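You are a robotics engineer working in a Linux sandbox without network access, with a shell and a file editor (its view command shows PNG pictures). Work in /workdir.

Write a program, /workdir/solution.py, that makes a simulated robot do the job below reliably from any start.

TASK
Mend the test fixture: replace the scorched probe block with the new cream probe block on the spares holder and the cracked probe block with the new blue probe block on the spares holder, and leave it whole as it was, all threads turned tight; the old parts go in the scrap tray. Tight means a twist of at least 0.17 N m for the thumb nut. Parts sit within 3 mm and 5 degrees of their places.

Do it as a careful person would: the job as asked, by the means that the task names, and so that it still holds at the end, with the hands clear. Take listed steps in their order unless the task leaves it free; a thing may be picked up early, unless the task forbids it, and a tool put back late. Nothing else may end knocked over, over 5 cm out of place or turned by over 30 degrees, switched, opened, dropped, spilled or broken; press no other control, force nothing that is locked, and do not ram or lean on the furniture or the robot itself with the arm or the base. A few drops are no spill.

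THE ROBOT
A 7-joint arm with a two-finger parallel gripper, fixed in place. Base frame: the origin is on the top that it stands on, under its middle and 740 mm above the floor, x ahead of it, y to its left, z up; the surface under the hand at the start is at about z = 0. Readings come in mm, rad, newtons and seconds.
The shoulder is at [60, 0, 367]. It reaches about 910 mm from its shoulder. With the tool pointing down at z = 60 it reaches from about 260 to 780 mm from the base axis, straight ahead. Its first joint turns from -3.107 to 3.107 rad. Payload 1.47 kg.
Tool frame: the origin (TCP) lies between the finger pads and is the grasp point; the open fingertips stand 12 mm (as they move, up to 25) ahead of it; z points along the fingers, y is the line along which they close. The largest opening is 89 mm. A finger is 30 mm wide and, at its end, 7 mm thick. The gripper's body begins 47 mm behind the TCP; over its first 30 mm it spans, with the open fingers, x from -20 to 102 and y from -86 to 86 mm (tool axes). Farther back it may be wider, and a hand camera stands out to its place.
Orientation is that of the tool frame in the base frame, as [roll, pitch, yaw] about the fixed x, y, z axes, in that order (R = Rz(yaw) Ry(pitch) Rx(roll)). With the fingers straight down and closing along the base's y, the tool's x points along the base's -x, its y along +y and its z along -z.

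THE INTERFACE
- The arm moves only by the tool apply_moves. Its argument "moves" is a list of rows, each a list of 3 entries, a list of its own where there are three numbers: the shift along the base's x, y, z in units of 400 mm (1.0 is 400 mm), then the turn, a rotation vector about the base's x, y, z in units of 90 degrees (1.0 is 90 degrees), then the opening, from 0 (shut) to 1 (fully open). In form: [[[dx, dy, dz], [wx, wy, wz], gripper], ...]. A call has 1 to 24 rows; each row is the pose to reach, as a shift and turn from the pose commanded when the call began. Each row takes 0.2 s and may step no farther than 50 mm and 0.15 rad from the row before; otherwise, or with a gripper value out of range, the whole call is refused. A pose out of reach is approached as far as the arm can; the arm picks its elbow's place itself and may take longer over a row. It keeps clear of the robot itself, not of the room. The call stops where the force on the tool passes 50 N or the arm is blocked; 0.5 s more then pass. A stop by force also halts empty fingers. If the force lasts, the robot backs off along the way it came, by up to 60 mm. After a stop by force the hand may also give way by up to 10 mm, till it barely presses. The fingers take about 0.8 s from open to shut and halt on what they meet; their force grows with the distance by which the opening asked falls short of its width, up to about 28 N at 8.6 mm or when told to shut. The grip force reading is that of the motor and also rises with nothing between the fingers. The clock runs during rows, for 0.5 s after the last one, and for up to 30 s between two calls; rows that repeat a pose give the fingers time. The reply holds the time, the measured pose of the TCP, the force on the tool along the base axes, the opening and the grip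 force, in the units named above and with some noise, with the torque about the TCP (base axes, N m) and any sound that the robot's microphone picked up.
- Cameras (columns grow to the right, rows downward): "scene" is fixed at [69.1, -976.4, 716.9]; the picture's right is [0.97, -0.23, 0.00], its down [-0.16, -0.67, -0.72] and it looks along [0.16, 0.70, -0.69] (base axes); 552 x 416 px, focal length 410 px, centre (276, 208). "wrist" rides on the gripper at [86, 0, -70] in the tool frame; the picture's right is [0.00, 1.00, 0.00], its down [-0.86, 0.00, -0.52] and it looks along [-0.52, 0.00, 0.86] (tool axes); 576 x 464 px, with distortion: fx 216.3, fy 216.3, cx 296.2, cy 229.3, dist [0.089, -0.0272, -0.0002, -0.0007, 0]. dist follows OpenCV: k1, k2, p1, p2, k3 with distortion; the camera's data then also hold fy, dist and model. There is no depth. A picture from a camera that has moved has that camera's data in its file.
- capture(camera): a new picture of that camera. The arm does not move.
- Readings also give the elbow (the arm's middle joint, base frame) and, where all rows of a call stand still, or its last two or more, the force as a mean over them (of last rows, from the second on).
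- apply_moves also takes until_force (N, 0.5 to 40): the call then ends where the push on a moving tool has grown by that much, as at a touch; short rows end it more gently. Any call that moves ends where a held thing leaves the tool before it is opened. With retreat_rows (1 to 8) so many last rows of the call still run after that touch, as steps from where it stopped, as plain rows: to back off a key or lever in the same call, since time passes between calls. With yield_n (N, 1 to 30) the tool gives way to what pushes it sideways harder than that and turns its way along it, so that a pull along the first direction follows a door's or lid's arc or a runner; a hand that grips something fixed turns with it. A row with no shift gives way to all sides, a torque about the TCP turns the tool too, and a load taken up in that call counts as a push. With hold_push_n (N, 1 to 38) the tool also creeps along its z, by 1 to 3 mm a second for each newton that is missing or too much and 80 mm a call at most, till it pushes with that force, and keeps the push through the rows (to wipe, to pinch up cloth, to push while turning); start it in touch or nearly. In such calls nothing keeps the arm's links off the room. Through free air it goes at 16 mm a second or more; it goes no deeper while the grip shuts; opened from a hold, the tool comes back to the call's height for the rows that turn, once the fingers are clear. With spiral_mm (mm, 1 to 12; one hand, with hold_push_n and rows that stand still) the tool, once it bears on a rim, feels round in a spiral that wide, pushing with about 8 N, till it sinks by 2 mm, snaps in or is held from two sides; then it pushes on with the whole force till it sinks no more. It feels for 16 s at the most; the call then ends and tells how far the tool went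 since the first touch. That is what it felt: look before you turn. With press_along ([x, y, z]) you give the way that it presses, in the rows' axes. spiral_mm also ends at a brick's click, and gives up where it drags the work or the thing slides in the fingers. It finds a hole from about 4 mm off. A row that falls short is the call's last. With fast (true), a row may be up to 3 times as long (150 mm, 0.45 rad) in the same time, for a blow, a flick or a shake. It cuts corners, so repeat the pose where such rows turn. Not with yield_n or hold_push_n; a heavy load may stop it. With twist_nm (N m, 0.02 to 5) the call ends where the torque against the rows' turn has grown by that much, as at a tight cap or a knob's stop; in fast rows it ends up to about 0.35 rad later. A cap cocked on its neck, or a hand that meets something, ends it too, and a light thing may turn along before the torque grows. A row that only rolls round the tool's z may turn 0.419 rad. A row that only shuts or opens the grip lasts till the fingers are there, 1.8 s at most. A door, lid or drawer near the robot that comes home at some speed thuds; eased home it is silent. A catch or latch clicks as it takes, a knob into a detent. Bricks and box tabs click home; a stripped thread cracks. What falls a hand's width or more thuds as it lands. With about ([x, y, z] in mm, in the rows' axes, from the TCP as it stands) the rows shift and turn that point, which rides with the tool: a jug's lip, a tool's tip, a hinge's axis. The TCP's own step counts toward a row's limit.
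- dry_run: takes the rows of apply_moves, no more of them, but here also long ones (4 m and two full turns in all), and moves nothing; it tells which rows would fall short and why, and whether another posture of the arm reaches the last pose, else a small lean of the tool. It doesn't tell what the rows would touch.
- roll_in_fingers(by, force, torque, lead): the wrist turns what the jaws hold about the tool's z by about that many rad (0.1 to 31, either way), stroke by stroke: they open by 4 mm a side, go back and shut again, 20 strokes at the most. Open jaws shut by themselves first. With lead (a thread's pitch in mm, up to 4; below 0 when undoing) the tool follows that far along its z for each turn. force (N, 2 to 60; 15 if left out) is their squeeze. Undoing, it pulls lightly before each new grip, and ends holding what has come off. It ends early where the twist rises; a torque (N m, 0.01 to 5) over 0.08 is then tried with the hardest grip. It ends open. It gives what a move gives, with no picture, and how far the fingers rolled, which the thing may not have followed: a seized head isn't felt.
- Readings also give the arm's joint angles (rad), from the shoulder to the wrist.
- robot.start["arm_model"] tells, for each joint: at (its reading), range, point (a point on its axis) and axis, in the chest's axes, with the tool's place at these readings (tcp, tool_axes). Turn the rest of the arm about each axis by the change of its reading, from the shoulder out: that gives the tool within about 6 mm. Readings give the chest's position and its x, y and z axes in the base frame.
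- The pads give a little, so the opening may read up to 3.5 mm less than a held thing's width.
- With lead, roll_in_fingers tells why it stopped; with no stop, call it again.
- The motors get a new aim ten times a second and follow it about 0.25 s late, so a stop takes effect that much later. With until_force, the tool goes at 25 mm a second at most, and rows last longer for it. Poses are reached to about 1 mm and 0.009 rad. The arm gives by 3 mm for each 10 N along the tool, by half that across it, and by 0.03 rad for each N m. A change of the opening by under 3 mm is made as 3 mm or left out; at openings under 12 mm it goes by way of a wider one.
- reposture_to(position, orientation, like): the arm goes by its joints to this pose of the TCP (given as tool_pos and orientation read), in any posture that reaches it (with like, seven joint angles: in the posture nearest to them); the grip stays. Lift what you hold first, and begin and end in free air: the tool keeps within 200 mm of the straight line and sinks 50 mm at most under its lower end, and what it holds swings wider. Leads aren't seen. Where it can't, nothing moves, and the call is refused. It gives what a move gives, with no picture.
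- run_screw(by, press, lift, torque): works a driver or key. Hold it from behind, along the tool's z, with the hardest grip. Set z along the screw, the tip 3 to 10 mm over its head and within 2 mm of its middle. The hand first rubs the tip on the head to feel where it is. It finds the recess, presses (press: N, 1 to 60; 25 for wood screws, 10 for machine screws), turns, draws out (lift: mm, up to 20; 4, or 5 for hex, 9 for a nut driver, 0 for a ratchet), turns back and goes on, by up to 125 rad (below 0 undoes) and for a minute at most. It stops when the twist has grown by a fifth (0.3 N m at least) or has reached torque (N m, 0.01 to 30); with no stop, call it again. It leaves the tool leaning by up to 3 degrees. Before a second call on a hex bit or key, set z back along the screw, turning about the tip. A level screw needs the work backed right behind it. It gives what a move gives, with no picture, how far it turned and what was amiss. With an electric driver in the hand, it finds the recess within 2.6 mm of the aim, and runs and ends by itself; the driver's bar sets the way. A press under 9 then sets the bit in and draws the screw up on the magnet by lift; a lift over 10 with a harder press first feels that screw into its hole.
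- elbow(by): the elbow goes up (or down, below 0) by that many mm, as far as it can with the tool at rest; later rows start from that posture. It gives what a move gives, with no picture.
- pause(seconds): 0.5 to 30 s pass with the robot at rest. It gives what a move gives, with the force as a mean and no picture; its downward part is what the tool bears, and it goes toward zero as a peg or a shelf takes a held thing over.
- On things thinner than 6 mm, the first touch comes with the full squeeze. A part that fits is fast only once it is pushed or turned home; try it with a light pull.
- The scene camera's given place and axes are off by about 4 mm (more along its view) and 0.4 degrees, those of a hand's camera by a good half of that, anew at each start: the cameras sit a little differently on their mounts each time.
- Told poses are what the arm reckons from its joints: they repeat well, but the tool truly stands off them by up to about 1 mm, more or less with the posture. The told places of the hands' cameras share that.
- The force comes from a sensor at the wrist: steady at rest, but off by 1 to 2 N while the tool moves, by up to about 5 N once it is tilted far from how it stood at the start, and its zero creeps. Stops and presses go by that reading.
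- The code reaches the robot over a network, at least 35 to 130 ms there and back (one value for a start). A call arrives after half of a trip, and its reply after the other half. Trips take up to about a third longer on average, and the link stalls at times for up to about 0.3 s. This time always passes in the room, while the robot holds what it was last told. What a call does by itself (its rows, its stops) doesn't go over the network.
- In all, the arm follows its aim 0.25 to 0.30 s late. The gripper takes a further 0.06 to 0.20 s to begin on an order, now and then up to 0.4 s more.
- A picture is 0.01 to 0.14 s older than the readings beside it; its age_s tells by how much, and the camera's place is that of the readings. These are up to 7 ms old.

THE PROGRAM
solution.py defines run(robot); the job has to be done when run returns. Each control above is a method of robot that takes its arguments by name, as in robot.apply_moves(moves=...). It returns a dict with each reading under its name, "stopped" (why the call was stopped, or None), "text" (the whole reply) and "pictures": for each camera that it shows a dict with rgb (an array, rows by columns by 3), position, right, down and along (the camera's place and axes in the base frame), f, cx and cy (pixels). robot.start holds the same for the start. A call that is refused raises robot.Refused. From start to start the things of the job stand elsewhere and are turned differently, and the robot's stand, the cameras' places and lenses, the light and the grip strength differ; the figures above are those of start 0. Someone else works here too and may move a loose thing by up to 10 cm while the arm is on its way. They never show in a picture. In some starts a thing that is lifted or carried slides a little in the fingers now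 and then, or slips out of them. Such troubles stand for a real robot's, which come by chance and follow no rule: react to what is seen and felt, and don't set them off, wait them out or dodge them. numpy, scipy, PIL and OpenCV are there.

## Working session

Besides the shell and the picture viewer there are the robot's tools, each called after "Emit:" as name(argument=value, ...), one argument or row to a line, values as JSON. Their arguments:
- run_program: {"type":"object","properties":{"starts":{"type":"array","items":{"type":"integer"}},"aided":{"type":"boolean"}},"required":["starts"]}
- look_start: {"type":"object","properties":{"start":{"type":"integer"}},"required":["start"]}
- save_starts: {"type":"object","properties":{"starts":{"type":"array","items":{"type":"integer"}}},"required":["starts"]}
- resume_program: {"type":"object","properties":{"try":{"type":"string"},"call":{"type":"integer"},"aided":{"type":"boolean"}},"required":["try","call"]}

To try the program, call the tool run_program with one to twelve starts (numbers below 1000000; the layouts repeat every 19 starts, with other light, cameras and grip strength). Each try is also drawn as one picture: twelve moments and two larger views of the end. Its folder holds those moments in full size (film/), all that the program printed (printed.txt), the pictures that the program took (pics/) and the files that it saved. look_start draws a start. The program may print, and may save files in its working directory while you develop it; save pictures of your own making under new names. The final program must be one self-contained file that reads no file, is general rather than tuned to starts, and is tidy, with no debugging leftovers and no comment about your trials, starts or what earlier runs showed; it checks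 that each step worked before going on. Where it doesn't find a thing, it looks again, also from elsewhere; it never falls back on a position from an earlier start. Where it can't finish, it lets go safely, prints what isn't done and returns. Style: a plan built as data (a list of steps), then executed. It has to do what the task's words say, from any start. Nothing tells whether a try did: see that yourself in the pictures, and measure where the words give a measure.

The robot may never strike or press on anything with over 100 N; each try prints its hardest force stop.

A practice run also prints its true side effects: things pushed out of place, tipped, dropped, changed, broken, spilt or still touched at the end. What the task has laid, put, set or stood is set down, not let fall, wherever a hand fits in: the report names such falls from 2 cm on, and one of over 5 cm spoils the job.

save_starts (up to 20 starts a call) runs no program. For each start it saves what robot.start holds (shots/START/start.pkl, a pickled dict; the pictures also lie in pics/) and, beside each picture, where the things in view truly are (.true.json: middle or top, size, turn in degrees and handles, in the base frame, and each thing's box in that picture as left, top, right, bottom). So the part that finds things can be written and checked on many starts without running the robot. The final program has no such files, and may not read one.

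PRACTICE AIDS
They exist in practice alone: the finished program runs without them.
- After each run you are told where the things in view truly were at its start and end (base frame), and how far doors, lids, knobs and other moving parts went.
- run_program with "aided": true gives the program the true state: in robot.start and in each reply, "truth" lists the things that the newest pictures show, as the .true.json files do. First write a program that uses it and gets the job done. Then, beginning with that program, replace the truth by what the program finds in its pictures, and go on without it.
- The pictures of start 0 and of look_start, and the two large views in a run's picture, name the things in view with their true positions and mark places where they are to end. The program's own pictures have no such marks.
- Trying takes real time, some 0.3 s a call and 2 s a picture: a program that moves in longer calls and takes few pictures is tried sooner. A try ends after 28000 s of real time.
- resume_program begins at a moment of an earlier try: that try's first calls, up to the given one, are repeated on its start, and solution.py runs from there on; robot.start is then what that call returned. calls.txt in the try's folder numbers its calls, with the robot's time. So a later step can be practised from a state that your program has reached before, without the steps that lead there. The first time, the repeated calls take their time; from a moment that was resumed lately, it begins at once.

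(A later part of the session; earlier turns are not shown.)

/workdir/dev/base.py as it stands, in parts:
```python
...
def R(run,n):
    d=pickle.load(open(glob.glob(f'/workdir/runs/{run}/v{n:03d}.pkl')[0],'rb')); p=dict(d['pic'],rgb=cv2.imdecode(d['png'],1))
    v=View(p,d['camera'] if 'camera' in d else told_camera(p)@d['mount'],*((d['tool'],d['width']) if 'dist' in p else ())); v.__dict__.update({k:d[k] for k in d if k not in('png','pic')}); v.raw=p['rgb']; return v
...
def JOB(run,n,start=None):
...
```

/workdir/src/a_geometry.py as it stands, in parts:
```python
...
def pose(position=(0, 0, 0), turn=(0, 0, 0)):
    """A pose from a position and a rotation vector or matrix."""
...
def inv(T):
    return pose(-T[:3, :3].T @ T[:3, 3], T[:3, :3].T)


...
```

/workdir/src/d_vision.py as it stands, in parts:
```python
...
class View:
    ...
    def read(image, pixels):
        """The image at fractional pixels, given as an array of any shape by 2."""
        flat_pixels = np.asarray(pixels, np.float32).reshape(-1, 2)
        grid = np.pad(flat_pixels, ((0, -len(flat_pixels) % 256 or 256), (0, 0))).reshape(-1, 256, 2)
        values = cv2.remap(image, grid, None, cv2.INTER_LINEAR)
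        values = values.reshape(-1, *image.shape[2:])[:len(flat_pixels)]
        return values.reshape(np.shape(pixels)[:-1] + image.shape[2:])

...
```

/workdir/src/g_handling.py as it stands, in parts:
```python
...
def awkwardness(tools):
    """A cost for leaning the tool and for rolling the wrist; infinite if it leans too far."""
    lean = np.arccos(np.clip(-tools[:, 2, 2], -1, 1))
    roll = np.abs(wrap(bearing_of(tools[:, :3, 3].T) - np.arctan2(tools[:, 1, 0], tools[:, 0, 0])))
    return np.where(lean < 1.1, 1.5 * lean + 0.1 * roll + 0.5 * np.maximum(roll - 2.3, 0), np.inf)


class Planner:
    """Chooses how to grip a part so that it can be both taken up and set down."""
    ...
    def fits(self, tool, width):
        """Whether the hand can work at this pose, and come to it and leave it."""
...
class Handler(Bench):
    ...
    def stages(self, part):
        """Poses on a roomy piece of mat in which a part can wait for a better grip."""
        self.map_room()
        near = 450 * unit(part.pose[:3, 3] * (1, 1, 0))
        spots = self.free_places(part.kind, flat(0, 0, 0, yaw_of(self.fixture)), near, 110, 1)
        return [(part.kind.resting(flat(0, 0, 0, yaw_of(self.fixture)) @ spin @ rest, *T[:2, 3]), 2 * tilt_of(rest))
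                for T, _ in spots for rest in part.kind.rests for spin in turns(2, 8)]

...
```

```bash
cd /workdir; cat src/f_bench.py src/g_handling.py
```

```text
# ----------------------------------------------------------------- the bench

CLUTTER_TOP = 50
CELL = 5
CELLS = np.stack(np.meshgrid(*[np.arange(-900, 901, CELL)] * 2, [0], indexing="ij"), -1)[:, :, 0]


def backed(tool, distance):
    return tool @ pose((0, 0, -distance))


class Part:
    """A movable part: where it was last seen, and where it belongs in the fixture."""

    def __init__(self, kind, colour, home=None):
        self.kind, self.colour = kind, colour
        self.pose = self.home = home
        self.lost = home is None
        self.damaged = False

    def solids(self):
        return [] if self.lost else [(self.pose, prism) for prism in self.kind.solids]


class Bench:
    """What is known of the bench, and safe ways to move and look over it."""

    def __init__(self, robot):
        self.robot, self.arm = robot, Arm(robot)
        pictures = robot.start["pictures"]
        self.scene_camera = told_camera(pictures["scene"])
        self.mount = inv(self.arm.tool) @ told_camera(pictures["wrist"])
        self.fixture = self.leaflet = self.tray = None
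        self.parts = {}
        self.held = self.in_hand = None
        self.room = np.zeros(CELLS.shape[:2], np.float32)
        self.chance = np.random.default_rng(0)
        self.variety = 0.0

    def look(self, camera="wrist"):
        picture = self.robot.capture(camera=camera)["pictures"][camera]
        if camera == "scene":
            return View(picture, self.scene_camera)
        return View(picture, self.arm.tool @ self.mount, self.arm.tool, self.arm.width)

    def varied(self, costs):
        """The costs' order; after a trouble it is stirred, so that another way is tried."""
        return np.argsort(np.asarray(costs) + self.variety * self.chance.random(len(costs)))

    def other_parts(self, without):
        return [solid for part in self.parts.values() if part not in (without, self.held)
                for solid in part.solids()]

    def things(self, without=None):
        """Everything known to stand on the bench, as (pose, prism)."""
        things = STAND + self.other_parts(without)
        for T, prisms in ((self.fixture, FIXTURE), (self.leaflet, [LEAFLET]), (self.tray, TRAY_WALLS)):
            things += [] if T is None else [(T, prism) for prism in prisms]
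        return things

    def obstacles(self, without=None):
        """The things, the table, and all that lies behind the leaflet."""
        if self.leaflet is None:
            return self.things(without) + [TABLE]
        far = max(carry(inv(self.fixture) @ self.leaflet, LEAFLET.corners)[:, 1], key=abs)
        wall = (self.fixture, box(-2000, 2000, far, 9 * far, 0, 2000))
        return self.things(without) + [TABLE, wall]

    def over_fixture(self, point):
        return bool(np.all(np.abs(carry(inv(self.fixture), point)[:2]) < (136, 56)))

    def map_room(self):
        """Look with both cameras how far each place on the mat is from anything else."""
        views = [self.look("scene"), self.look()]
        taken = (np.max([view.sample("mat", CELLS, unseen=0) for view in views], 0) < 0.4).astype(np.uint8)
        taken = cv2.morphologyEx(taken, cv2.MORPH_OPEN, np.ones((3, 3)))
        for T, prism in self.things():
            cells = (carry(T, prism.corners)[:, 1::-1] - CELLS[0, 0, 0]) / CELL
            cv2.fillConvexPoly(taken, cv2.convexHull(np.round(cells).astype(np.int32)), 1)
        self.room = CELL * cv2.distanceTransform(1 - taken, cv2.DIST_L2, 5)
        return views

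    def room_at(self, points):
        return View.read(self.room, (np.asarray(points)[..., 1::-1] - CELLS[0, 0, 0]) / CELL)

    def moving_skin(self):
        """The hand and what it holds, in the tool's frame."""
        points = hand_skin(max(self.arm.opening, self.arm.width))
        return np.r_[points, carry(self.in_hand, self.held.kind.skin)] if self.held else points

    def path_to(self, goal):
        """The legs of a clear path: up, over and down, no higher than is needed."""
        points, obstacles = self.moving_skin(), self.obstacles()

        def clear(poses):
            return clearance(np.concatenate([carry(T, points) for T in poses]), obstacles)

        def lowest(T):
            return carry(T, points)[:, 2].min()

        def raised(T, height, upright):
            way = UP if upright else T[:3, 2] / T[2, 2]
            return shifted(T, way * max(0, height - lowest(T)))

        start = self.arm.aim
        ends = min(clear([start]), clear([goal])) - 1
        for need, upright, height, inward in itertools.product(
                (10, 3), (True, False), (55, 92, 130, 200, 300), (0, 100, 220)):
            legs = self.arm.legs_through([(raised(start, height, upright), 0),
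                                          (raised(goal, height, upright), inward), (goal, 0)])
            if (legs and min(map(lowest, legs[1])) > CLUTTER_TOP and clear(legs[1]) > need
                    and clear(legs[0] + legs[2]) > min(need, ends)):
                return legs
        return None

    def take_path(self, legs):
        self.arm.go(legs[0] + legs[0][-1:] + legs[1])
        self.straighten_arm()
        self.arm.go(legs[2])

    def straighten_arm(self):
        """Untwist the upper arm where there is room for that; else only raise the elbow."""
        arm, here = self.arm, self.arm.aim
        for rise in (30, 90, 150) if abs(arm.joints[2]) > 0.5 else ():
            goal = shifted(here, rise * UP)
            joints = arm.joints_for(goal)
            if joints is None or abs(joints[6]) > 2.95:
                break
            swept = np.concatenate([carry(arm.chain(q)[0], self.moving_skin())
                                    for q in np.linspace(arm.joints, joints, 16)[1:]])
            if swept[:, 2].min() > CLUTTER_TOP and clearance(swept, self.obstacles()) > 20:
                arm.call("reposture_to", position=goal[:3, 3].tolist(), like=joints.tolist(),
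                         orientation=Rotation.from_matrix(goal[:3, :3]).as_euler("xyz").tolist())
                return arm.move(here)
        arm.raise_elbow()

    def travel(self, goal):
        legs = self.path_to(goal)
        if legs is None:
            raise Trouble("there is no clear way")
        self.take_path(legs)

    def go_to_first(self, poses, costs):
        """Go to the cheapest of the poses that the hand can get to with room to spare."""
        points, obstacles = self.moving_skin(), self.obstacles()
        for k in self.varied(costs):
            body = carry(poses[k], points)
            if body[:, 2].min() > CLUTTER_TOP and clearance(body, obstacles) > 11 and self.arm.reaches(poses[k]):
                legs = self.path_to(poses[k])
                if legs:
                    return self.take_path(legs)
        raise Trouble("there is no place to look from")

    def look_at(self, spot, distance, unlike=(), part=None, heading=None, aside=35):
        """A wrist picture of a spot about so far ahead of the TCP, from a new direction."""
        if not self.held:
            self.arm.opening = FULL_OPENING
        bearing, now = bearing_of(spot), split_hand_pose(self.arm.aim)[0]
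        inward = np.array([-np.sin(bearing), np.cos(bearing), 0])
        poses, costs = [], []
        for turn, lean, shift, farther in itertools.product(
                np.arange(12) * np.pi / 6, (0, 0.3, -0.3, 0.55, -0.55), (0, -25, 35), (0, 25, 60, 130)):
            wanted = now if heading is None else heading
            T = hand_pose((0, 0, 0), wanted + turn, lean * inward)
            poses.append(shifted(T, spot - carry(T, (aside + shift, 0, distance + farther))))
            roll = abs(wrap(bearing - wanted - turn - np.pi))
            costs.append(abs(wrap(turn)) * (0.15 if heading is None else 1.5) + 0.4 * max(roll - 2, 0)
                         + 1.5 * abs(lean) + abs(shift) / 150 + farther / 70)
        eyes = np.array([carry(T, WRIST_CAMERA) for T in poses])
        costs = np.array(costs) + np.maximum(300 - np.linalg.norm(np.array(poses)[:, :2, 3], axis=1), 0) / 100
        for view in unlike:
            cosines = (eyes - spot) @ unit(view.eye - spot) / np.linalg.norm(eyes - spot, axis=1)
            costs += 5 * np.maximum(0.6 - np.arccos(np.clip(cosines, -1, 1)), 0)
        for T, prism in self.things(part):
            for point in spot + np.c_[circle(14, sides=4), np.zeros(4)]:
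                costs += 0.5 * prism.hides(carry(inv(T), eyes), carry(inv(T), point))
        self.go_to_first(poses, costs)
        return self.look()

    def look_alikes(self, part):
        """The known solids that a picture might take for the part."""
        tabs = [(self.fixture, marking(x, TAB_Y, 13, 7, DECK_TOP)) for x in POCKETS]
        others = [solid for other in self.parts.values() if other is not part
                  and (other.kind is part.kind or PLATE in (other.kind, part.kind)) for solid in other.solids()]
        return tabs + others + [(self.leaflet, LEAFLET)]

    def sightings(self, part, view):
        """(spot, height of what it would lie on) for the patches that could be the part."""
        view, middle = view.without(self.look_alikes(part)), -part.kind.lowest(np.eye(4))
        return [(spot, ground) for ground in (0, 12, DECK_TOP, 48, PLATE_TOP)
                for spot in spots_of(part.kind.shape, part.colour, view, ground + middle)
                if self.over_fixture(spot) == (ground >= DECK_TOP)
                and clearance(spot[None], STAND + [(self.leaflet, LEAFLET)]) > 5
                and norm(spot - self.fixture[:3, 3]) < 600]

    def inspect(self, part, spot):
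        """Look at a spot from several sides till the part's pose there is beyond doubt."""
        views, guesses, misses = [], [], 0
        for _ in range(7):
            view = self.look_at(spot, 35 + 0.8 * part.kind.size, views[-3:], part)
            seen = sorted(self.sightings(part, view), key=lambda sight: norm(sight[0] - spot))
            if not seen or norm(seen[0][0] - spot) > 150:
                misses += 1
                if misses == 2:
                    return False
            elif norm(seen[0][0] - spot) > 30 + part.kind.size / 2:
                spot, views, guesses = seen[0][0], [], []
                continue
            elif views:
                search = Search(part.kind, part.colour, views[-3:] + [view], self.look_alikes(part),
                                self.things(part), self.chance)
                T, share, lead = search.result(guesses + [seed for sight in seen if norm(sight[0] - seen[0][0]) < 45
                                                          for seed in search.lying_at(*sight)])
                if share > 0.6 and (lead > 0.06 or part.damaged):
                    last = T if part.pose is None else part.pose
                    part.pose, part.lost = nearest(T, part.kind.spins, last), False
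                    return True
                spot, guesses = seen[0][0], guesses + [T]
            views.append(view)
        return False

    def find(self, part):
        """Find a part: where it was last, else wherever a wider look shows its like."""
        part.lost = True
        near = self.fixture[:3, 3] if part.pose is None else part.pose[:3, 3]
        if part.pose is not None and self.inspect(part, near):
            return
        tried = []
        for x, y in ((None, None), (-200, -120), (-150, 100), (150, -120), (150, 100)):
            self.look_at(near * (1, 1, 0) if x is None else carry(self.fixture, (x, y, 0)), 280)
            seen = [sight for view in self.map_room() for sight in self.sightings(part, view)]
            for spot, ground in sorted(seen, key=lambda sight: norm(sight[0] - near) + 5 * sight[1]):
                if all(norm(spot - old) > 45 for old in tried):
                    tried.append(spot)
                    if self.inspect(part, spot):
                        return
        raise Trouble("the part is nowhere to be seen")

    def stays(self, part, view, freedom=LYING):
        """Whether a view shows a resting part where it is thought to be; that pose is then refined."""
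        T, share = fit(part.kind.shape, part.pose, [view], (5, 4, 3, 2, 1.5), freedom,
                       hiders=self.things(part))
        if share < 0.45 or gap(T, part.pose) > 4:
            return False
        part.pose = T
        return True

    def confirm(self, part, view, freedom=LYING):
        if not self.stays(part, view, freedom):
            part.lost = True
            raise Trouble("the part is not where it was expected")


# ------------------------------------------------------------ handling parts

PLAY = 10
APPROACH = 35


def grasps_of(kind):
    """(tool pose in the part's frame, width, cost) for every way to grip a kind of part."""
    return [(turn @ pose(turn=(0, np.pi + pitch, 0)) @ pose((0, 0, depth - tip_depth(width))),
             width, cost + 0.3 * rank)
            for turn, width, cost in kind.grips for rank, depth in enumerate(kind.depths)
            for pitch in np.arange(24) * np.pi / 12]


def awkwardness(tools):
    """A cost for leaning the tool and for rolling the wrist; infinite if it leans too far."""
    lean = np.arccos(np.clip(-tools[:, 2, 2], -1, 1))
    roll = np.abs(wrap(bearing_of(tools[:, :3, 3].T) - np.arctan2(tools[:, 1, 0], tools[:, 0, 0])))
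    return np.where(lean < 1.1, 1.5 * lean + 0.1 * roll + 0.5 * np.maximum(roll - 2.3, 0), np.inf)


class Planner:
    """Chooses how to grip a part so that it can be both taken up and set down."""

    def __init__(self, bench, part):
        self.bench, self.part = bench, part
        self.obstacles = bench.obstacles(part)
        self.grasps = grasps_of(part.kind)
        self.margin = -1 if bench.held is part else 1
        self.verdicts = {}

    def fits(self, tool, width):
        """Whether the hand can work at this pose, and come to it and leave it."""
        key = (*np.round(tool[:3] * (30, 30, 30, 2)).ravel(), width)
        if key not in self.verdicts:
            points = np.r_[hand_skin(width + PLAY), skin(fingers(width), 8)]
            body, arm = carry(tool, HAND_BODY_SKIN), self.bench.arm
            away = [shifted(tool, APPROACH * UP), backed(tool, APPROACH)]
            self.verdicts[key] = (
                body[:, 2].min() > 6 and clearance(carry(tool, points), self.obstacles) > self.margin
                and clearance(body, self.obstacles) > 6
                and np.all((body[:, 2] > CLUTTER_TOP) | (self.bench.room_at(body) > 0))
                and all(clearance(carry(T, points), self.obstacles) > 4 for T in away)
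                and all(arm.reaches(T) for T in away + [tool]))
        return self.verdicts[key]

    def pairs(self, start, grasps, targets, square=False):
        """(grasp, target) that suit each other and the start (None if held), the best first."""
        tools = np.array([grasp[0] for grasp in grasps])
        costs = np.array([grasp[2] for grasp in grasps]) + (0 if start is None else awkwardness(start @ tools))
        if square:
            costs = np.where(tools[:, 2, 2] < -0.997, costs, np.inf)
        costs = np.array([costs + extra + 1.5 * awkwardness(T @ tools) for T, extra in targets]).ravel()
        for k in self.bench.varied(costs)[:np.isfinite(costs).sum()]:
            grasp, target = grasps[k % len(grasps)], targets[k // len(grasps)][0]
            if all(T is None or self.fits(T @ grasp[0], grasp[1]) for T in (start, target)):
                yield grasp, target

    def route(self, start, grasps, targets, square, stages, stops):
        """The first grasp and target of a way to a target with so many stops on the mat."""
        if stops == 0:
            return next(self.pairs(start, grasps, targets, square), None)
        tried = set()
        for grasp, stage in self.pairs(start, grasps, stages):
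            if id(stage) not in tried and self.route(stage, self.grasps, targets, square, stages, stops - 1):
                return grasp, stage
            tried.add(id(stage))
            if len(tried) == 8:
                break
        return None


class Handler(Bench):
    """Takes parts up and sets them down."""

    def free_places(self, kind, turn, near, margin, count):
        """The best poses for a part on bare mat within easy reach, with their costs."""
        cells = CELLS[::3, ::3].reshape(-1, 3)
        radius = np.linalg.norm(cells, axis=1)
        cells = cells[(radius > 330) & (radius < 640)]
        room = self.room_at(cells[:, None] + carry(turn, kind.shape.probes)).min(1)
        costs = (np.linalg.norm(cells - near, axis=1) + 3 * np.maximum(margin - room, 0)) / 200
        places = []
        for k in np.argsort(costs):
            if room[k] > 25 and all(norm(cells[k, :2] - T[:2, 3]) > 40 for T, _ in places):
                places.append((kind.resting(turn, *cells[k, :2]), costs[k]))
                if len(places) == count:
                    break
        return places

    def stages(self, part):
        """Poses on a roomy piece of mat in which a part can wait for a better grip."""
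        self.map_room()
        near = 450 * unit(part.pose[:3, 3] * (1, 1, 0))
        spots = self.free_places(part.kind, flat(0, 0, 0, yaw_of(self.fixture)), near, 110, 1)
        return [(part.kind.resting(flat(0, 0, 0, yaw_of(self.fixture)) @ spin @ rest, *T[:2, 3]), 2 * tilt_of(rest))
                for T, _ in spots for rest in part.kind.rests for spin in turns(2, 8)]

    def bring(self, part, targets, square=False):
        """Get the part into the fingers so that it can go to one of the targets; returns which."""
        for _ in range(10):
            if part.lost:
                self.find(part)
            planner = Planner(self, part)
            start, grasps = part.pose, planner.grasps
            if self.held:
                start, grasps = None, [(inv(self.in_hand), self.arm.opening + PLAY, 0)]
            route = planner.route(start, grasps, targets, square, [], 0)
            if route and self.held:
                return route[1]
            if not route:
                stages = self.stages(part)
                routes = (planner.route(start, grasps, targets, square, stages, stops) for stops in (1, 2, 3))
                route = next(filter(None, routes), None) if stages else None
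            if not route:
                raise Trouble("no grip suits the part")
            if self.held:
                self.set_down(route[1], 20)
            else:
                self.pick(part, route[0])
        raise Trouble("the part could not be turned the right way")

    def reach_round(self, part, grasp):
        """Look once more at the part, then put the open fingers round it."""
        tool, width, _ = grasp
        self.arm.opening = width + PLAY
        self.travel(backed(part.pose @ tool, APPROACH))
        self.confirm(part, self.look())
        goal = part.pose @ tool
        self.arm.move(backed(goal, APPROACH - 10))
        if not self.arm.feel(goal, 4, 3):
            part.lost = True
            raise Trouble("the fingers met something on the way to the part")

    def pick(self, part, grasp):
        self.reach_round(part, grasp)
        self.arm.set_opening(grasp[1] - PLAY)
        if abs(self.arm.width - grasp[1] + 1) > 3.5:
            part.lost = True
            self.arm.set_opening(grasp[1] + PLAY)
            raise Trouble("the fingers did not close on the part")
        self.lift(part)

    def lift(self, part):
        """Draw the gripped part straight up, and see how it sits in the fingers."""
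        self.held, self.in_hand = part, inv(self.arm.tool) @ part.pose
        self.in_hand[1, 3] = 0
        if not self.arm.feel(shifted(self.arm.aim, 26 * UP), 12, 3, step=4):
            self.release(None)
            raise Trouble("the part caught on something")
        self.check_grip()

    def note_slip(self):
        """Whether the held part has slipped out; it then counts as lost below the hand."""
        part, arm = self.held, self.arm
        if not part or arm.width > arm.opening + 4:
            return False
        part.pose, part.lost, self.held = arm.tool @ self.in_hand, True, None
        part.pose[2, 3] = 50 if self.over_fixture(part.pose[:3, 3]) else 10
        return True

    def check_grip(self):
        """Measure the held part's place in the fingers; returns the view."""
        if self.note_slip():
            raise Trouble("the part slipped out")
        part, tool, view = self.held, self.arm.tool, self.look()
        T, share = refit_held(part.kind.shape, tool @ self.in_hand, tool, view)
        if share < 0.4:
            self.put_away()
            raise Trouble("the part cannot be made out in the fingers")
        part.pose, self.in_hand = T, inv(tool) @ T
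        return view

    def hover(self, target, height):
        """Bring the held part over its target, allowing for any slide in the fingers."""
        self.travel(shifted(target, height * UP) @ inv(self.in_hand))
        view = self.check_grip()
        tool = target @ inv(self.in_hand)
        if not Planner(self, self.held).fits(tool, self.arm.opening + PLAY):
            raise Trouble("the part has slid too far in the fingers")
        self.arm.move(shifted(tool, height * UP), step=8)
        return view

    def lower(self, target, height, force, slack):
        """Lower the held part to a height over its target; False if it stops more than slack above."""
        arrived = self.arm.feel(shifted(target, height * UP) @ inv(self.in_hand), force, slack, step=2)
        self.held.pose = self.arm.tool @ self.in_hand
        return arrived

    def release(self, target):
        """Open the fingers, draw them back, and see that the part stays at its target, if any."""
        part, self.held = self.held, None
        part.pose, part.lost = self.arm.tool @ self.in_hand, True
        self.arm.set_opening(self.arm.width + PLAY)
        self.arm.move(backed(self.arm.aim, APPROACH), step=8)
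        if target is not None:
            part.pose, part.lost = target, False
            self.confirm(part, self.look())

    def set_down(self, target, height):
        self.hover(target, height)
        if not self.lower(target, -4, 4, 7) and self.held.pose[2, 3] > target[2, 3] + 13:
            raise Trouble("the part met something before it was down")
        self.release(target)

    def put_away(self):
        """Set the held part on a roomy piece of mat as it hangs, by touch alone."""
        stages = self.stages(self.held)
        if not stages:
            raise Trouble("there is no free place on the mat")
        spot = stages[0][0][:3, 3] * (1, 1, 0)
        turn = bearing_of(spot) - bearing_of(self.arm.aim[:3, 3])
        tool = hand_pose(spot + UP * (tip_depth(self.arm.width) + 1), split_hand_pose(self.arm.aim)[0] + turn)
        self.travel(shifted(tool, (20 + self.held.kind.size) * UP))
        self.arm.feel(tool, 4, 0, step=2)
        self.release(None)
```

```bash
cd /workdir; cat src/h_job.py dev/trace.py
```

```text
# ------------------------------------------------------------------- the job

TIGHT = 0.28
SEARCH = [(0, 0), (0, 0), (1, 0), (-1, 0), (0, 1), (0, -1), (1, 1), (-1, -1), (1, -1), (-1, 1)]


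def in_place(part):
    """Whether a part sits in its place in the fixture, well within what is allowed."""
    home = nearest(part.home, part.kind.spins, part.pose)
    off = swing(part.pose[:3, 2], UP) if part.kind is NUT else turn_between(part.pose, home)
    return gap(part.pose, home) < 2 and norm(off) < np.radians(3.5)


def on_stud(nut):
    shift = (nut.pose - nut.home)[:3, 3]
    return norm(shift[:2]) < 4 and -3 < shift[2] < 14 and tilt_of(nut.pose) < 0.3


class Job(Handler):
    """The steps of the repair; each can be taken up again after a trouble."""

    def survey(self):
        """Find the fixture, the leaflet and the tray roughly; the arm steps aside if it hides them."""
        self.arm.raise_elbow()
        views = self.map_room()
        F = next((F for F in map(find_fixture, views) if F is not None), None)
        leaflet = None if F is None else find_leaflet(views[:1], F)
        tray = find_tray(views[:1])
        if leaflet is None or tray is None:
            roomy = CELLS[(self.room > 0.6 * self.room.max())]
            bearing = bearing_of(roomy[self.chance.integers(len(roomy))])
            x, y = SHOULDER + 330 * np.array([np.cos(bearing), np.sin(bearing)])
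            self.arm.move(shifted(self.arm.aim, UP * max(0, 400 - self.arm.aim[2, 3])))
            self.arm.go(self.arm.legs_through([(hand_pose((x, y, 400), bearing + np.pi), 0)])[0])
            raise Trouble("not everything is in view")
        self.fixture, self.leaflet, self.tray = F, leaflet, tray

    def measure_fixture(self):
        """Measure the fixture from four sides, and with it where the cameras truly sit."""
        rough = self.fixture
        F = find_fixture(self.look_at(carry(rough, (0, 0, PLATE_TOP)), 200))
        if F is None:
            raise Trouble("the fixture is not seen from above")
        self.parts = {"plate": Part(PLATE, "pale", F @ flat(0, 0, PLATE.seat))}
        for name, x in zip(("first nut", "second nut"), STUDS):
            self.parts[name] = Part(NUT, "red", F @ flat(x, 0, NUT.seat))
        self.fixture = F
        views = [self.look_at(carry(F, (0, 0, PLATE_TOP + 5)), 56, heading=yaw_of(F) + k * np.pi / 2)
                 for k in range(4)]
        F, mount, share = max((calibrate(closed_fixture(), F @ turn, views) for turn in turns(2, 2)),
                              key=lambda result: result[2])
        if share < 0.7:
            self.fixture = rough
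            raise Trouble("the fixture's edges do not fit")
        self.fixture, self.mount = F, self.mount @ mount
        for part, (_, place) in zip(self.parts.values(), closed_fixture()[1:]):
            part.pose = part.home = F @ place
        for x in POCKETS:
            colour = max(BLOCKS, key=lambda colour: sum(
                view.sample(colour, carry(F, [(x, TAB_Y, DECK_TOP)]))[0] for view in views))
            self.parts[x] = Part(BLOCKS[colour], colour, F @ flat(x, 0, BLOCKS[colour].seat))
        for colour, kind in BLOCKS.items():
            self.parts[f"new {colour} block"] = Part(kind, colour)
        correction = F @ inv(nearest(rough, turns(2, 2), F))
        self.scene_camera, self.leaflet, self.tray = (
            correction @ T for T in (self.scene_camera, self.leaflet, self.tray))

    def locate(self, name):
        """The part of that name, found anew if it has been lost."""
        part = self.parts[name]
        if part.lost:
            self.find(part)
        return part

    def reach_nut(self, nut):
        """Put the open fingers round a nut that sits on its stud."""
        planner = Planner(self, nut)
        route = planner.route(None, planner.grasps, [(pose(nut.pose[:3, 3]), 0)], True, [], 0)
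        if not route:
            raise Trouble("the nut is out of reach")
        nut.pose = route[1]
        self.reach_round(nut, route[0])

    def unscrew(self, name):
        nut = self.locate(name)
        if self.held or not on_stud(nut):
            return
        self.reach_nut(nut)
        nut.home = pose((*nut.pose[:2, 3], NUT.seat))
        in_hand = inv(self.arm.tool) @ nut.pose
        for _ in range(20):
            stop = self.arm.stroke((*nut.home[:2, 3], self.arm.aim[2, 3]), -1, 0.6)
            nut.pose = self.arm.tool @ in_hand
            if "come off" in stop:
                self.arm.opening = 24 - PLAY
                return self.lift(nut)
            if "force" in stop:
                break
        nut.lost = True
        raise Trouble("the nut did not come off")

    def lay_aside(self, name):
        part = self.locate(name)
        fixture = [(self.fixture, prism) for prism in FIXTURE]
        if not self.held and clearance(carry(part.pose, part.kind.skin), fixture) > 15:
            return
        self.map_room()
        near = shifted(part.home, -110 * self.fixture[:3, 1])[:3, 3] * (1, 1, 0)
        targets = [(T @ spin, cost + 0.5 * turn) for turn in (0, np.pi / 2)
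                   for T, cost in self.free_places(part.kind, flat(0, 0, 0, yaw_of(self.fixture) + turn), near, 65, 3)
                   for spin in part.kind.spins]
        if not targets:
            raise Trouble("there is no free place on the mat")
        self.set_down(self.bring(part, targets), 20)

    def look_into_pockets(self):
        F = self.fixture
        return [self.look_at(carry(F, (0, 0, 56)), 70, heading=yaw_of(F) + turn) for turn in (1, 2.1)]

    def tell_damaged(self):
        """Of each colour's blocks in the open fixture, the damaged one bears the red marks."""
        views, damaged = self.look_into_pockets(), {}
        for colour in BLOCKS:
            marks = {x: red_marks(self.parts[x].pose, views) for x in POCKETS if self.parts[x].colour == colour}
            damaged[colour] = max(marks, key=marks.get)
            if marks[damaged[colour]] < 5 + 2 * sorted(marks.values())[-2]:
                raise Trouble(f"the damaged {colour} block cannot be told from the sound one")
        for colour, name, looks in (("cream", "scorched block", "scorched"), ("blue", "cracked block", "blue")):
            old = self.parts[name] = self.parts.pop(damaged[colour])
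            self.parts[f"new {colour} block"].home, old.home = old.home, None
            old.damaged, old.colour = True, looks

    def see_tray(self):
        """Look where the tray stands now, and what lies in it."""
        inside = [part for part in self.parts.values()
                  if part is not self.held and part.pose is not None and self.in_tray(part)]
        rough = find_tray([self.look("scene")])
        spot = carry(self.tray if rough is None else rough, 20 * UP)
        views = [self.look_at(spot, 130, aside=50)]
        views.append(self.look_at(spot, 130, views, aside=50))
        tray = find_tray(views, [spot])
        if tray is None:
            raise Trouble("the tray is not to be seen")
        self.tray = tray
        for part in inside:
            if part.lost or not any(self.stays(part, view) for view in views):
                part.pose = shifted(tray, 15 * UP)
                self.find(part)

    def in_tray(self, part):
        return bool(np.all(np.abs(carry(inv(self.tray), part.pose[:3, 3])) < (55, 45, 45)))

    def scrap(self, name):
        block = self.locate(name)
        if not self.held:
            self.see_tray()
            if self.in_tray(block):
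                return
        target = self.bring(block, self.places_in_tray(block))
        tray, share = refit_tray(self.tray, [self.hover(target, 50)])
        if share < 0.3 or gap(tray, self.tray) > 5:
            self.see_tray()
            raise Trouble("the tray has moved")
        self.set_down(target, 40)

    def places_in_tray(self, block):
        """Poses on the tray's floor; those upright and square in one of its halves cost least."""
        things, places = self.things(block), []
        for rest, x, y, yaw in itertools.product(QUARTERS, (-40, -25, 0, 25, 40), (-20, 0, 20),
                                                 np.arange(12) * np.pi / 6):
            T = self.tray @ block.kind.resting(flat(0, 0, 0, yaw) @ rest, x, y, TRAY_FLOOR)
            room = clearance(carry(T, block.kind.shape.skin), things)
            if room > 5:
                off = norm([abs(x) - 25, y]) / 40 + 0.5 * abs(np.sin(yaw))
                places.append((T, 0.5 * tilt_of(rest) + off - min(room, 12) / 10))
        return places

    def seat(self, name):
        """Lower a block into its pocket or the plate over its studs, and let go."""
        part = self.locate(name)
        if not self.held and in_place(part):
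            return
        entry, step = (STUD_TOP - PLATE_TOP + 8, 0.8) if part.kind is PLATE else (RIM_TOP - DECK_TOP, 1.5)
        target = self.bring(part, [(part.home @ spin, k * 3) for k, spin in enumerate(part.kind.spins)])
        for offset in SEARCH:
            aim = target @ pose((*step * np.array(offset), 0))
            self.hover(aim, entry + 5)
            if self.lower(aim, entry - 6, 4, 3) and self.lower(aim, -3, 10, 6):
                self.release(target)
                if not in_place(part):
                    part.lost = True
                    raise Trouble("the part does not sit in its place")
                return
            self.arm.move(shifted(aim, (entry + 5) * UP) @ inv(self.in_hand), step=4)
        self.put_away()
        raise Trouble("the part does not go into its place")

    def check_blocks(self):
        names = [name for name, part in self.parts.items() if part.kind in BLOCKS.values() and part.home is not None]
        for name in names:
            self.seat(name)
        view = self.look_into_pockets()[-1]
        for name in names:
            self.confirm(self.parts[name], view)
            self.seat(name)

    def start_nut(self, nut):
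        """Set a nut on its stud, feeling round till it sinks over the stud's end."""
        entry = STUD_TOP - PLATE_TOP
        target = self.bring(nut, [(nut.home @ spin, 0) for spin in NUT.spins], square=True)
        self.hover(target, entry + 6)
        self.arm.move(shifted(target, (entry + 2) * UP) @ inv(self.in_hand), step=3)
        self.arm.follow([self.arm.aim] * 3, hold_push_n=5, spiral_mm=4)
        nut.pose = self.arm.tool @ self.in_hand
        if not on_stud(nut) or nut.pose[2, 3] > NUT.seat + entry - 3:
            raise Trouble("the nut did not find its stud")
        self.held = None
        self.arm.set_opening(24 + PLAY)

    def screw_on(self, name):
        nut = self.locate(name)
        if not self.held and on_stud(nut):
            self.reach_nut(nut)
        else:
            self.start_nut(nut)
        nut.lost, stops = True, []
        lowest = PLATE_TOP + tip_depth(24) + 2
        while len(stops) < 20 and sum("rose to the torque" in stop for stop in stops) < 2:
            stops.append(self.arm.stroke((*nut.home[:2, 3], max(lowest, self.arm.aim[2, 3])), 1, TIGHT))
        self.arm.opening = 24 + PLAY
        self.arm.move(backed(self.arm.aim, APPROACH), step=8)
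        if "rose to the torque" not in stops[-1]:
            raise Trouble("the nut did not come tight")
        nut.pose, nut.lost = nut.home, False
        self.confirm(nut, self.look(), ON_STUD)
        if not in_place(nut):
            self.unscrew(name)
            raise Trouble("the nut came tight above its seat")

    def stand_clear(self):
        self.look_at(carry(self.fixture, (0, -60, 0)), 280)

    def recover(self):
        """After a trouble: get the hand out of harm's way, and note a part that has slipped out."""
        arm = self.arm
        arm.call("pause", seconds=1)
        if self.note_slip() or not self.held and arm.opening < arm.width - 2:
            arm.set_opening(arm.width + PLAY)
        if arm.aim[2, 3] < 140:
            arm.follow(arm.line_to(shifted(arm.aim, 30 * UP), 6))
            arm.call("pause", seconds=1)
            self.note_slip()
        arm.raise_elbow()

    def give_up(self):
        """Set down what is held, and withdraw."""
        try:
            if self.held:
                self.put_away()
            if self.fixture is not None:
                self.stand_clear()
        except (Trouble, self.robot.Refused) as trouble:
            print(f"Could not withdraw: {trouble}")


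PLAN = [
    ("look over the bench", Job.survey),
    ("measure the fixture", Job.measure_fixture),
    ("find the new cream block", Job.locate, "new cream block"),
    ("find the new blue block", Job.locate, "new blue block"),
    ("unscrew the first thumb nut", Job.unscrew, "first nut"),
    ("lay the first thumb nut aside", Job.lay_aside, "first nut"),
    ("unscrew the second thumb nut", Job.unscrew, "second nut"),
    ("lay the second thumb nut aside", Job.lay_aside, "second nut"),
    ("lay the guide plate aside", Job.lay_aside, "plate"),
    ("tell the damaged blocks from the sound ones", Job.tell_damaged),
    ("put the scorched block in the scrap tray", Job.scrap, "scorched block"),
    ("fit the new cream block", Job.seat, "new cream block"),
    ("put the cracked block in the scrap tray", Job.scrap, "cracked block"),
    ("fit the new blue block", Job.seat, "new blue block"),
    ("check that all blocks sit in their pockets", Job.check_blocks),
    ("put the guide plate back", Job.seat, "plate"),
    ("screw the first thumb nut tight", Job.screw_on, "first nut"),
    ("screw the second thumb nut tight", Job.screw_on, "second nut"),
    ("check that the scorched block lies in the tray", Job.scrap, "scorched block"),
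    ("check that the cracked block lies in the tray", Job.scrap, "cracked block"),
    ("take the hand away", Job.stand_clear),
]
ATTEMPTS = 12


def run(robot):
    job = Job(robot)
    for index, (title, step, *arguments) in enumerate(PLAN):
        for attempt in range(ATTEMPTS):
            job.variety = 0.4 * max(0, attempt - 1)
            try:
                step(job, *arguments)
                print(f"Done: {title}")
                break
            except (Trouble, robot.Refused) as trouble:
                print(f"Trouble ({title}): {trouble}")
                job.recover()
        else:
            job.give_up()
            print("Not done: " + "; ".join(entry[0] for entry in PLAN[index:]))
            return
    print("The fixture is mended.")


# ---- development tracing (never part of the final program)
import pickle, time, traceback
np.set_printoptions(suppress=True, precision=1, linewidth=200)
_n = [0]; _job = [None]; _log = open('trace.txt', 'w')
def P(*a):
    j = _job[0]; print(f"[{j.arm.reading['clock']:.0f} p{_n[0]}]" if j else '', *a, file=_log, flush=True)
_print = print
def _both(*a, **k):
    _print(*a, **k) if (k or not str(a[0]).startswith('Done')) else None
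    if not k: P(*a)
print = _both
def D(T):
    j = _job[0]
    if j.fixture is not None: T = inv(j.fixture) @ T
    return f"{T[:3,3]} yaw {np.degrees(yaw_of(T)):.1f} tilt {np.degrees(tilt_of(T)):.1f}"
class _Spy:
    def __init__(s, r): s.r = r
    def __getattr__(s, k): return getattr(s.r, k)
    def capture(s, **k):
        s.last = s.r.capture(**k); return s.last
_look0 = Bench.look
def _look(self, camera="wrist"):
    _job[0] = self; v = _look0(self, camera)
    r = self.robot.last; picture = r["pictures"][camera]; _n[0] += 1; self.truth = r.get('truth')
    meta = {k: x for k, x in picture.items() if k != 'rgb'}
    pickle.dump(dict(png=cv2.imencode('.png', picture['rgb'])[1], pic=meta, tool=self.arm.tool, width=self.arm.width, camera=v.camera, truth=self.truth, joints=self.arm.reading['joint angles'],
                     fixture=self.fixture, leaflet=self.leaflet, tray=self.tray, in_hand=self.in_hand,
                     held=[k for k, p in self.parts.items() if p is self.held],
                     parts={k: (p.pose, p.home, p.lost, p.colour) for k, p in self.parts.items()}), open(f'v{_n[0]:03d}.pkl', 'wb'))
    return v
Bench.look = _look
def _wrap(owner, name, show):
    f = owner[name] if isinstance(owner, dict) else getattr(owner, name)
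    def g(*a, **k):
        t = time.process_time(); r = f(*a, **k); m = show(r, *a, **k)
        if m: P(name, m, f'({time.process_time()-t:.1f}s)' if time.process_time()-t > 1.5 else '')
        return r
    owner.__setitem__(name, g) if isinstance(owner, dict) else setattr(owner, name, g)
_G = globals()
_wrap(Search, 'result', lambda r, s, seeds: f"{s.colour} n{len(s.views)} s{len(seeds)} {D(r[0])} share {r[1]:.2f} lead {r[2]:.2f}")
_wrap(_G, 'calibrate', lambda r, *a: f"{r[0][:2,3]} {np.degrees(yaw_of(r[0])):.2f} {r[1][:3,3]} share {r[2]:.2f}")
_wrap(_G, 'find_tray', lambda r, *a: 'None' if r is None else D(r))
_wrap(_G, 'refit_tray', lambda r, T, v: f'{D(r[0])} share {r[1]:.2f} n{len(v)}' if T is _job[0].tray else '')
_wrap(_G, 'refit_held', lambda r, s, T, tool, v: f"d {(inv(tool)@r[0]-inv(tool)@T)[:3,3]} {np.degrees(turn_between(inv(tool)@T, inv(tool)@r[0]))} share {r[1]:.2f} kept {_kept[0]:.2f} at {D(r[0])}")
_fit = fit
def fit(*a, **k):
    r = _fit(*a, **k)
    if len(a) == 5 and 'hiders' in k and a[3] == (5, 4, 3, 2, 1.5): P('confirm', D(r[0]), 'd', (r[0] - a[1])[:3, 3], f'share {r[1]:.2f}')
    if len(a) == 5 and a[4] is GRIPPED: _kept[0] = r[1]
    return r
_kept = [0]
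_wrap(Arm, 'feel', lambda r, s, g, f, sl, **k: f"{r} short {(s.tool-g)[:3,3]} F {s.reading['contact_force']} M {s.reading['moment']} {(s.reading['stopped'] or '')[:50]}")
_wrap(Arm, 'call', lambda r, s, c, **k: f"{c} {k.get('by', '')} z {s.tool[2,3]:.1f} w {s.width} j {s.reading['joint angles']} {r['stopped']} { {x: r[x] for x in r if 'roll' in x} }")
_wrap(Arm, 'follow', lambda r, s, p, **k: f"{k} {r} at {D(s.tool)} w {s.width}" if (r and 'until_force' not in k) else '')
_wrap(Arm, 'set_opening', lambda r, s, o: f"{o:.1f} -> {s.width}")
_wrap(Planner, 'route', lambda r, s, st, g, t, sq, sg, n: f"stops {n} " + (f"w {r[0][1]} grasp {r[0][0][:3,3]} to {D(r[1])}" if r else 'None') if (not sg or n) and (r or n != 1 and n != 2) else '')
_run = run
_init = Bench.__init__
def _init2(s, r): _init(s, r); _job[0] = s
Bench.__init__ = _init2
def run(robot):
    try: _run(_Spy(robot))
    except Exception: print(traceback.format_exc())
    _print('clock', _job[0].arm.reading['clock'], 'pictures', _n[0])
```

```bash
cd /workdir; cat dev/tr.sh; grep -n "Trouble\|Done" runs/015_start18/trace.txt | head -50; sed -n '/fit the new cream/,+10p' runs/015_start18/trace.txt | head -30 | cut -c1-220
```

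```text
#!/bin/bash
# tr.sh run from-pattern lines [cols]
grep -v "set_opening\|feel True short \[\s*-\?0\.. *-\?0\.. *-\?0\..\]\|call pause\|call elbow" /workdir/runs/$1/trace.txt | awk -v p="$2" '$0~p{f=1} f' | head -${3:-60} | cut -c1-${4:-150}
2:[0 p2] Done: look over the bench
8:[34 p7] Done: measure the fixture
23:[50 p12] Done: find the new cream block
40:[75 p17] Done: find the new blue block
49:[254 p19] Done: unscrew the first thumb nut
55:[282 p23] Done: lay the first thumb nut aside
64:[471 p25] Done: unscrew the second thumb nut
70:[488 p29] Done: lay the second thumb nut aside
82:[512 p35] Done: lay the guide plate aside
84:[524 p37] Done: tell the damaged blocks from the sound ones
102:[584 p45] Done: put the scorched block in the scrap tray
183:[601 p51] Trouble (fit the new cream block): no grip suits the part
258:[607 p53] Trouble (fit the new cream block): no grip suits the part
333:[613 p55] Trouble (fit the new cream block): no grip suits the part
408:[619 p57] Trouble (fit the new cream block): no grip suits the part
483:[623 p59] Trouble (fit the new cream block): no grip suits the part
558:[627 p61] Trouble (fit the new cream block): no grip suits the part
633:[632 p63] Trouble (fit the new cream block): no grip suits the part
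708:[636 p65] Trouble (fit the new cream block): no grip suits the part
[601 p51] Trouble (fit the new cream block): no grip suits the part
[605 p51] call pause {'seconds': 1} z 58.8 w 44.1 j [-1.307, 0.464, 0.471, 2.449, -0.654, 0.34, -0.915] None {} 
[607 p51] route stops 0 None 
[607 p53] route stops 1 None 
[607 p53] route stops 1 None 
[607 p53] route stops 1 None 
[607 p53] route stops 1 None 
[607 p53] route stops 1 None 
[607 p53] route stops 1 None 
[607 p53] route stops 1 None 
[607 p53] route stops 1 None 
[607 p53] Trouble (fit the new cream block): no grip suits the part
[611 p53] call pause {'seconds': 1} z 89.0 w 44.1 j [-1.395, 0.368, 0.585, 2.477, -0.531, 0.403, -1.007] None {} 
[613 p53] route stops 0 None 
[613 p55] route stops 1 None 
[613 p55] route stops 1 None 
[613 p55] route stops 1 None 
[613 p55] route stops 1 None 
[613 p55] route stops 1 None 
[613 p55] route stops 1 None 
[613 p55] route stops 1 None 
[613 p55] route stops 1 None 
[613 p55] Trouble (fit the new cream block): no grip suits the part
[617 p55] call pause {'seconds': 1} z 118.7 w 44.1 j [-1.517, 0.279, 0.731, 2.492, -0.415, 0.475, -1.093] None {} 
[619 p55] route stops 0 None 
[619 p57] route stops 1 None 
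[619 p57] route stops 1 None 
[619 p57] route stops 1 None 
[619 p57] route stops 1 None 
[619 p57] route stops 1 None 
```

```bash
cd /workdir; sed -n '100,114p' runs/015_start18/trace.txt | cut -c1-220; cat > dev/t17.py <<'EOF'
exec(open('/workdir/dev/base.py').read())
j,v=JOB('015_start18',49)
p=j.parts['new cream block']
print(j.held, p.pose, inv(j.fixture)@p.pose, p.lost)
vs=[R('015_start18',n) for n in (50,51)]
it=iter(vs*10); j.look=lambda c='wrist': next(it)
st=j.stages(p); print(len(st), st[0][0][:3,3])
pl=Planner(j,p)
tg=[(p.home@s,0) for s in p.kind.spins]
ok=[g for g in pl.grasps if awkwardness(np.array([p.pose@g[0]]))[0]<9 and pl.fits(p.pose@g[0],g[1])]
print('start grasps',len(ok))
for g in ok[:20]: print(g[1], g[0][:3,2], g[0][:3,3], (p.pose@g[0])[:3,2])
ok2=[g for g in pl.grasps if awkwardness(np.array([tg[0][0]@g[0]]))[0]<9 and pl.fits(tg[0][0]@g[0],g[1])]
print('end grasps',len(ok2))
for g in ok2[:20]: print(g[1], g[0][:3,2], g[0][:3,3], (tg[0][0]@g[0])[:3,2])
EOF
python dev/t17.py
```

```text
[582 p44] set_opening 54.1 -> 53.8 
[584 p45] confirm [272.   -0.2  15. ] yaw 30.0 tilt 0.0 d [-0.2 -1.9  0. ] share 0.96
[584 p45] Done: put the scorched block in the scrap tray
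[584 p45] route stops 0 None 
[584 p47] route stops 1 w 44 grasp [22.2  0.   0. ] to [-471.   243.6   11. ] yaw -8.4 tilt 90.0 
[593 p48] confirm [-232.1   46.1   11. ] yaw -8.4 tilt 90.0 d [-0.1  0.6  0. ] share 0.85
[597 p48] feel True short [-0.1  0.4 -0.1] F [0.2, -0.1, -0.2] M [0.01, 0.03, 0.0]  
[598 p48] set_opening 34.0 -> 44.1 
[601 p48] feel True short [-0.3 -0.  -0.4] F [0.2, -0.2, -0.5] M [0.03, 0.04, -0.01]  
[601 p49] refit_held d [0.1 0.  0.1] [ 0.  -0.1  0. ] share 0.81 kept 0.81 at [-232.1   45.8   36.5] yaw 171.8 tilt 90.1 
[601 p49] route stops 0 None 
[601 p51] route stops 1 None 
[601 p51] route stops 1 None 
[601 p51] route stops 1 None 
[601 p51] route stops 1 None 
<__main__.Part object at 0x7fabad189370> [[   0.      0.62    0.79  356.81]
 [  -0.     -0.79    0.62 -268.37]
 [   1.     -0.     -0.     11.  ]
 [   0.      0.      0.      1.  ]] [[   0.      0.79   -0.62 -232.08]
 [  -0.      0.62    0.79   46.08]
 [   1.     -0.      0.     11.  ]
 [   0.      0.      0.      1.  ]] False
48 [ 405. -270.   11.]
start grasps 32
44 [-0.97  0.   -0.26] [21.93  0.    5.88] [-0.2  -0.16 -0.97]
44 [-1.  0. -0.] [22.7  0.   0. ] [-0.  0. -1.]
44 [-0.97  0.    0.26] [21.93  0.   -5.88] [ 0.2   0.16 -0.97]
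44 [-0.87  0.    0.5 ] [ 19.66   0.   -11.35] [ 0.39  0.31 -0.87]
44 [-0.97  0.   -0.26] [24.82  0.    6.65] [-0.2  -0.16 -0.97]
44 [-1.  0. -0.] [25.7  0.   0. ] [-0.  0. -1.]
44 [-0.97  0.    0.26] [24.82  0.   -6.65] [ 0.2   0.16 -0.97]
44 [-0.87  0.    0.5 ] [ 22.26   0.   -12.85] [ 0.39  0.31 -0.87]
44 [-0.97  0.   -0.26] [27.24  0.    7.3 ] [-0.2  -0.16 -0.97]
44 [-1.  0. -0.] [28.2  0.   0. ] [-0.  0. -1.]
44 [-0.97  0.    0.26] [27.24  0.   -7.3 ] [ 0.2   0.16 -0.97]
44 [-0.87  0.    0.5 ] [ 24.42   0.   -14.1 ] [ 0.39  0.31 -0.87]
44 [-0.97  0.   -0.26] [29.65  0.    7.95] [-0.2  -0.16 -0.97]
44 [-1.  0. -0.] [30.7  0.   0. ] [-0.  0. -1.]
44 [-0.97  0.    0.26] [29.65  0.   -7.95] [ 0.2   0.16 -0.97]
44 [-0.87  0.    0.5 ] [ 26.59   0.   -15.35] [ 0.39  0.31 -0.87]
44 [-0.97  0.    0.26] [21.93 -0.   -5.88] [ 0.2   0.16 -0.97]
44 [-1.  0.  0.] [22.7 -0.  -0. ] [-0.  0. -1.]
44 [-0.97  0.   -0.26] [21.93 -0.    5.88] [-0.2  -0.16 -0.97]
44 [-0.87  0.   -0.5 ] [19.66 -0.   11.35] [-0.39 -0.31 -0.87]
end grasps 56
44 [ 0.  0. -1.] [-0.   0.  22.7] [-0. -0. -1.]
44 [ 0.  0. -1.] [-0.   0.  25.7] [-0. -0. -1.]
44 [-0.26  0.   -0.97] [ 6.65  0.   24.82] [ 0.    0.26 -0.97]
44 [ 0.26  0.   -0.97] [-6.65  0.   24.82] [-0.   -0.26 -0.97]
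44 [ 0.  0. -1.] [-0.   0.  28.2] [-0. -0. -1.]
44 [-0.26  0.   -0.97] [ 7.3   0.   27.24] [ 0.    0.26 -0.97]
44 [-0.5   0.   -0.87] [14.1   0.   24.42] [ 0.    0.5  -0.87]
44 [ 0.5   0.   -0.87] [-14.1    0.    24.42] [-0.   -0.5  -0.87]
44 [ 0.26  0.   -0.97] [-7.3   0.   27.24] [-0.   -0.26 -0.97]
44 [ 0.  0. -1.] [-0.   0.  30.7] [-0. -0. -1.]
44 [-0.26  0.   -0.97] [ 7.95  0.   29.65] [ 0.    0.26 -0.97]
44 [-0.5   0.   -0.87] [15.35  0.   26.59] [ 0.    0.5  -0.87]
44 [ 0.5   0.   -0.87] [-15.35   0.    26.59] [-0.   -0.5  -0.87]
44 [ 0.26  0.   -0.97] [-7.95  0.   29.65] [-0.   -0.26 -0.97]
22 [ 0.  0. -1.] [-0.   -0.   24.32] [-0. -0. -1.]
22 [ 0.  0. -1.] [-0.   -0.   27.32] [-0. -0. -1.]
22 [-0.   -0.26 -0.97] [ 0.    7.07 26.39] [-0.26  0.   -0.97]
22 [ 0.    0.26 -0.97] [-0.   -7.07 26.39] [ 0.26 -0.   -0.97]
22 [ 0.  0. -1.] [-0.   -0.   29.82] [-0. -0. -1.]
22 [-0.   -0.26 -0.97] [ 0.    7.72 28.8 ] [-0.26  0.   -0.97]
```

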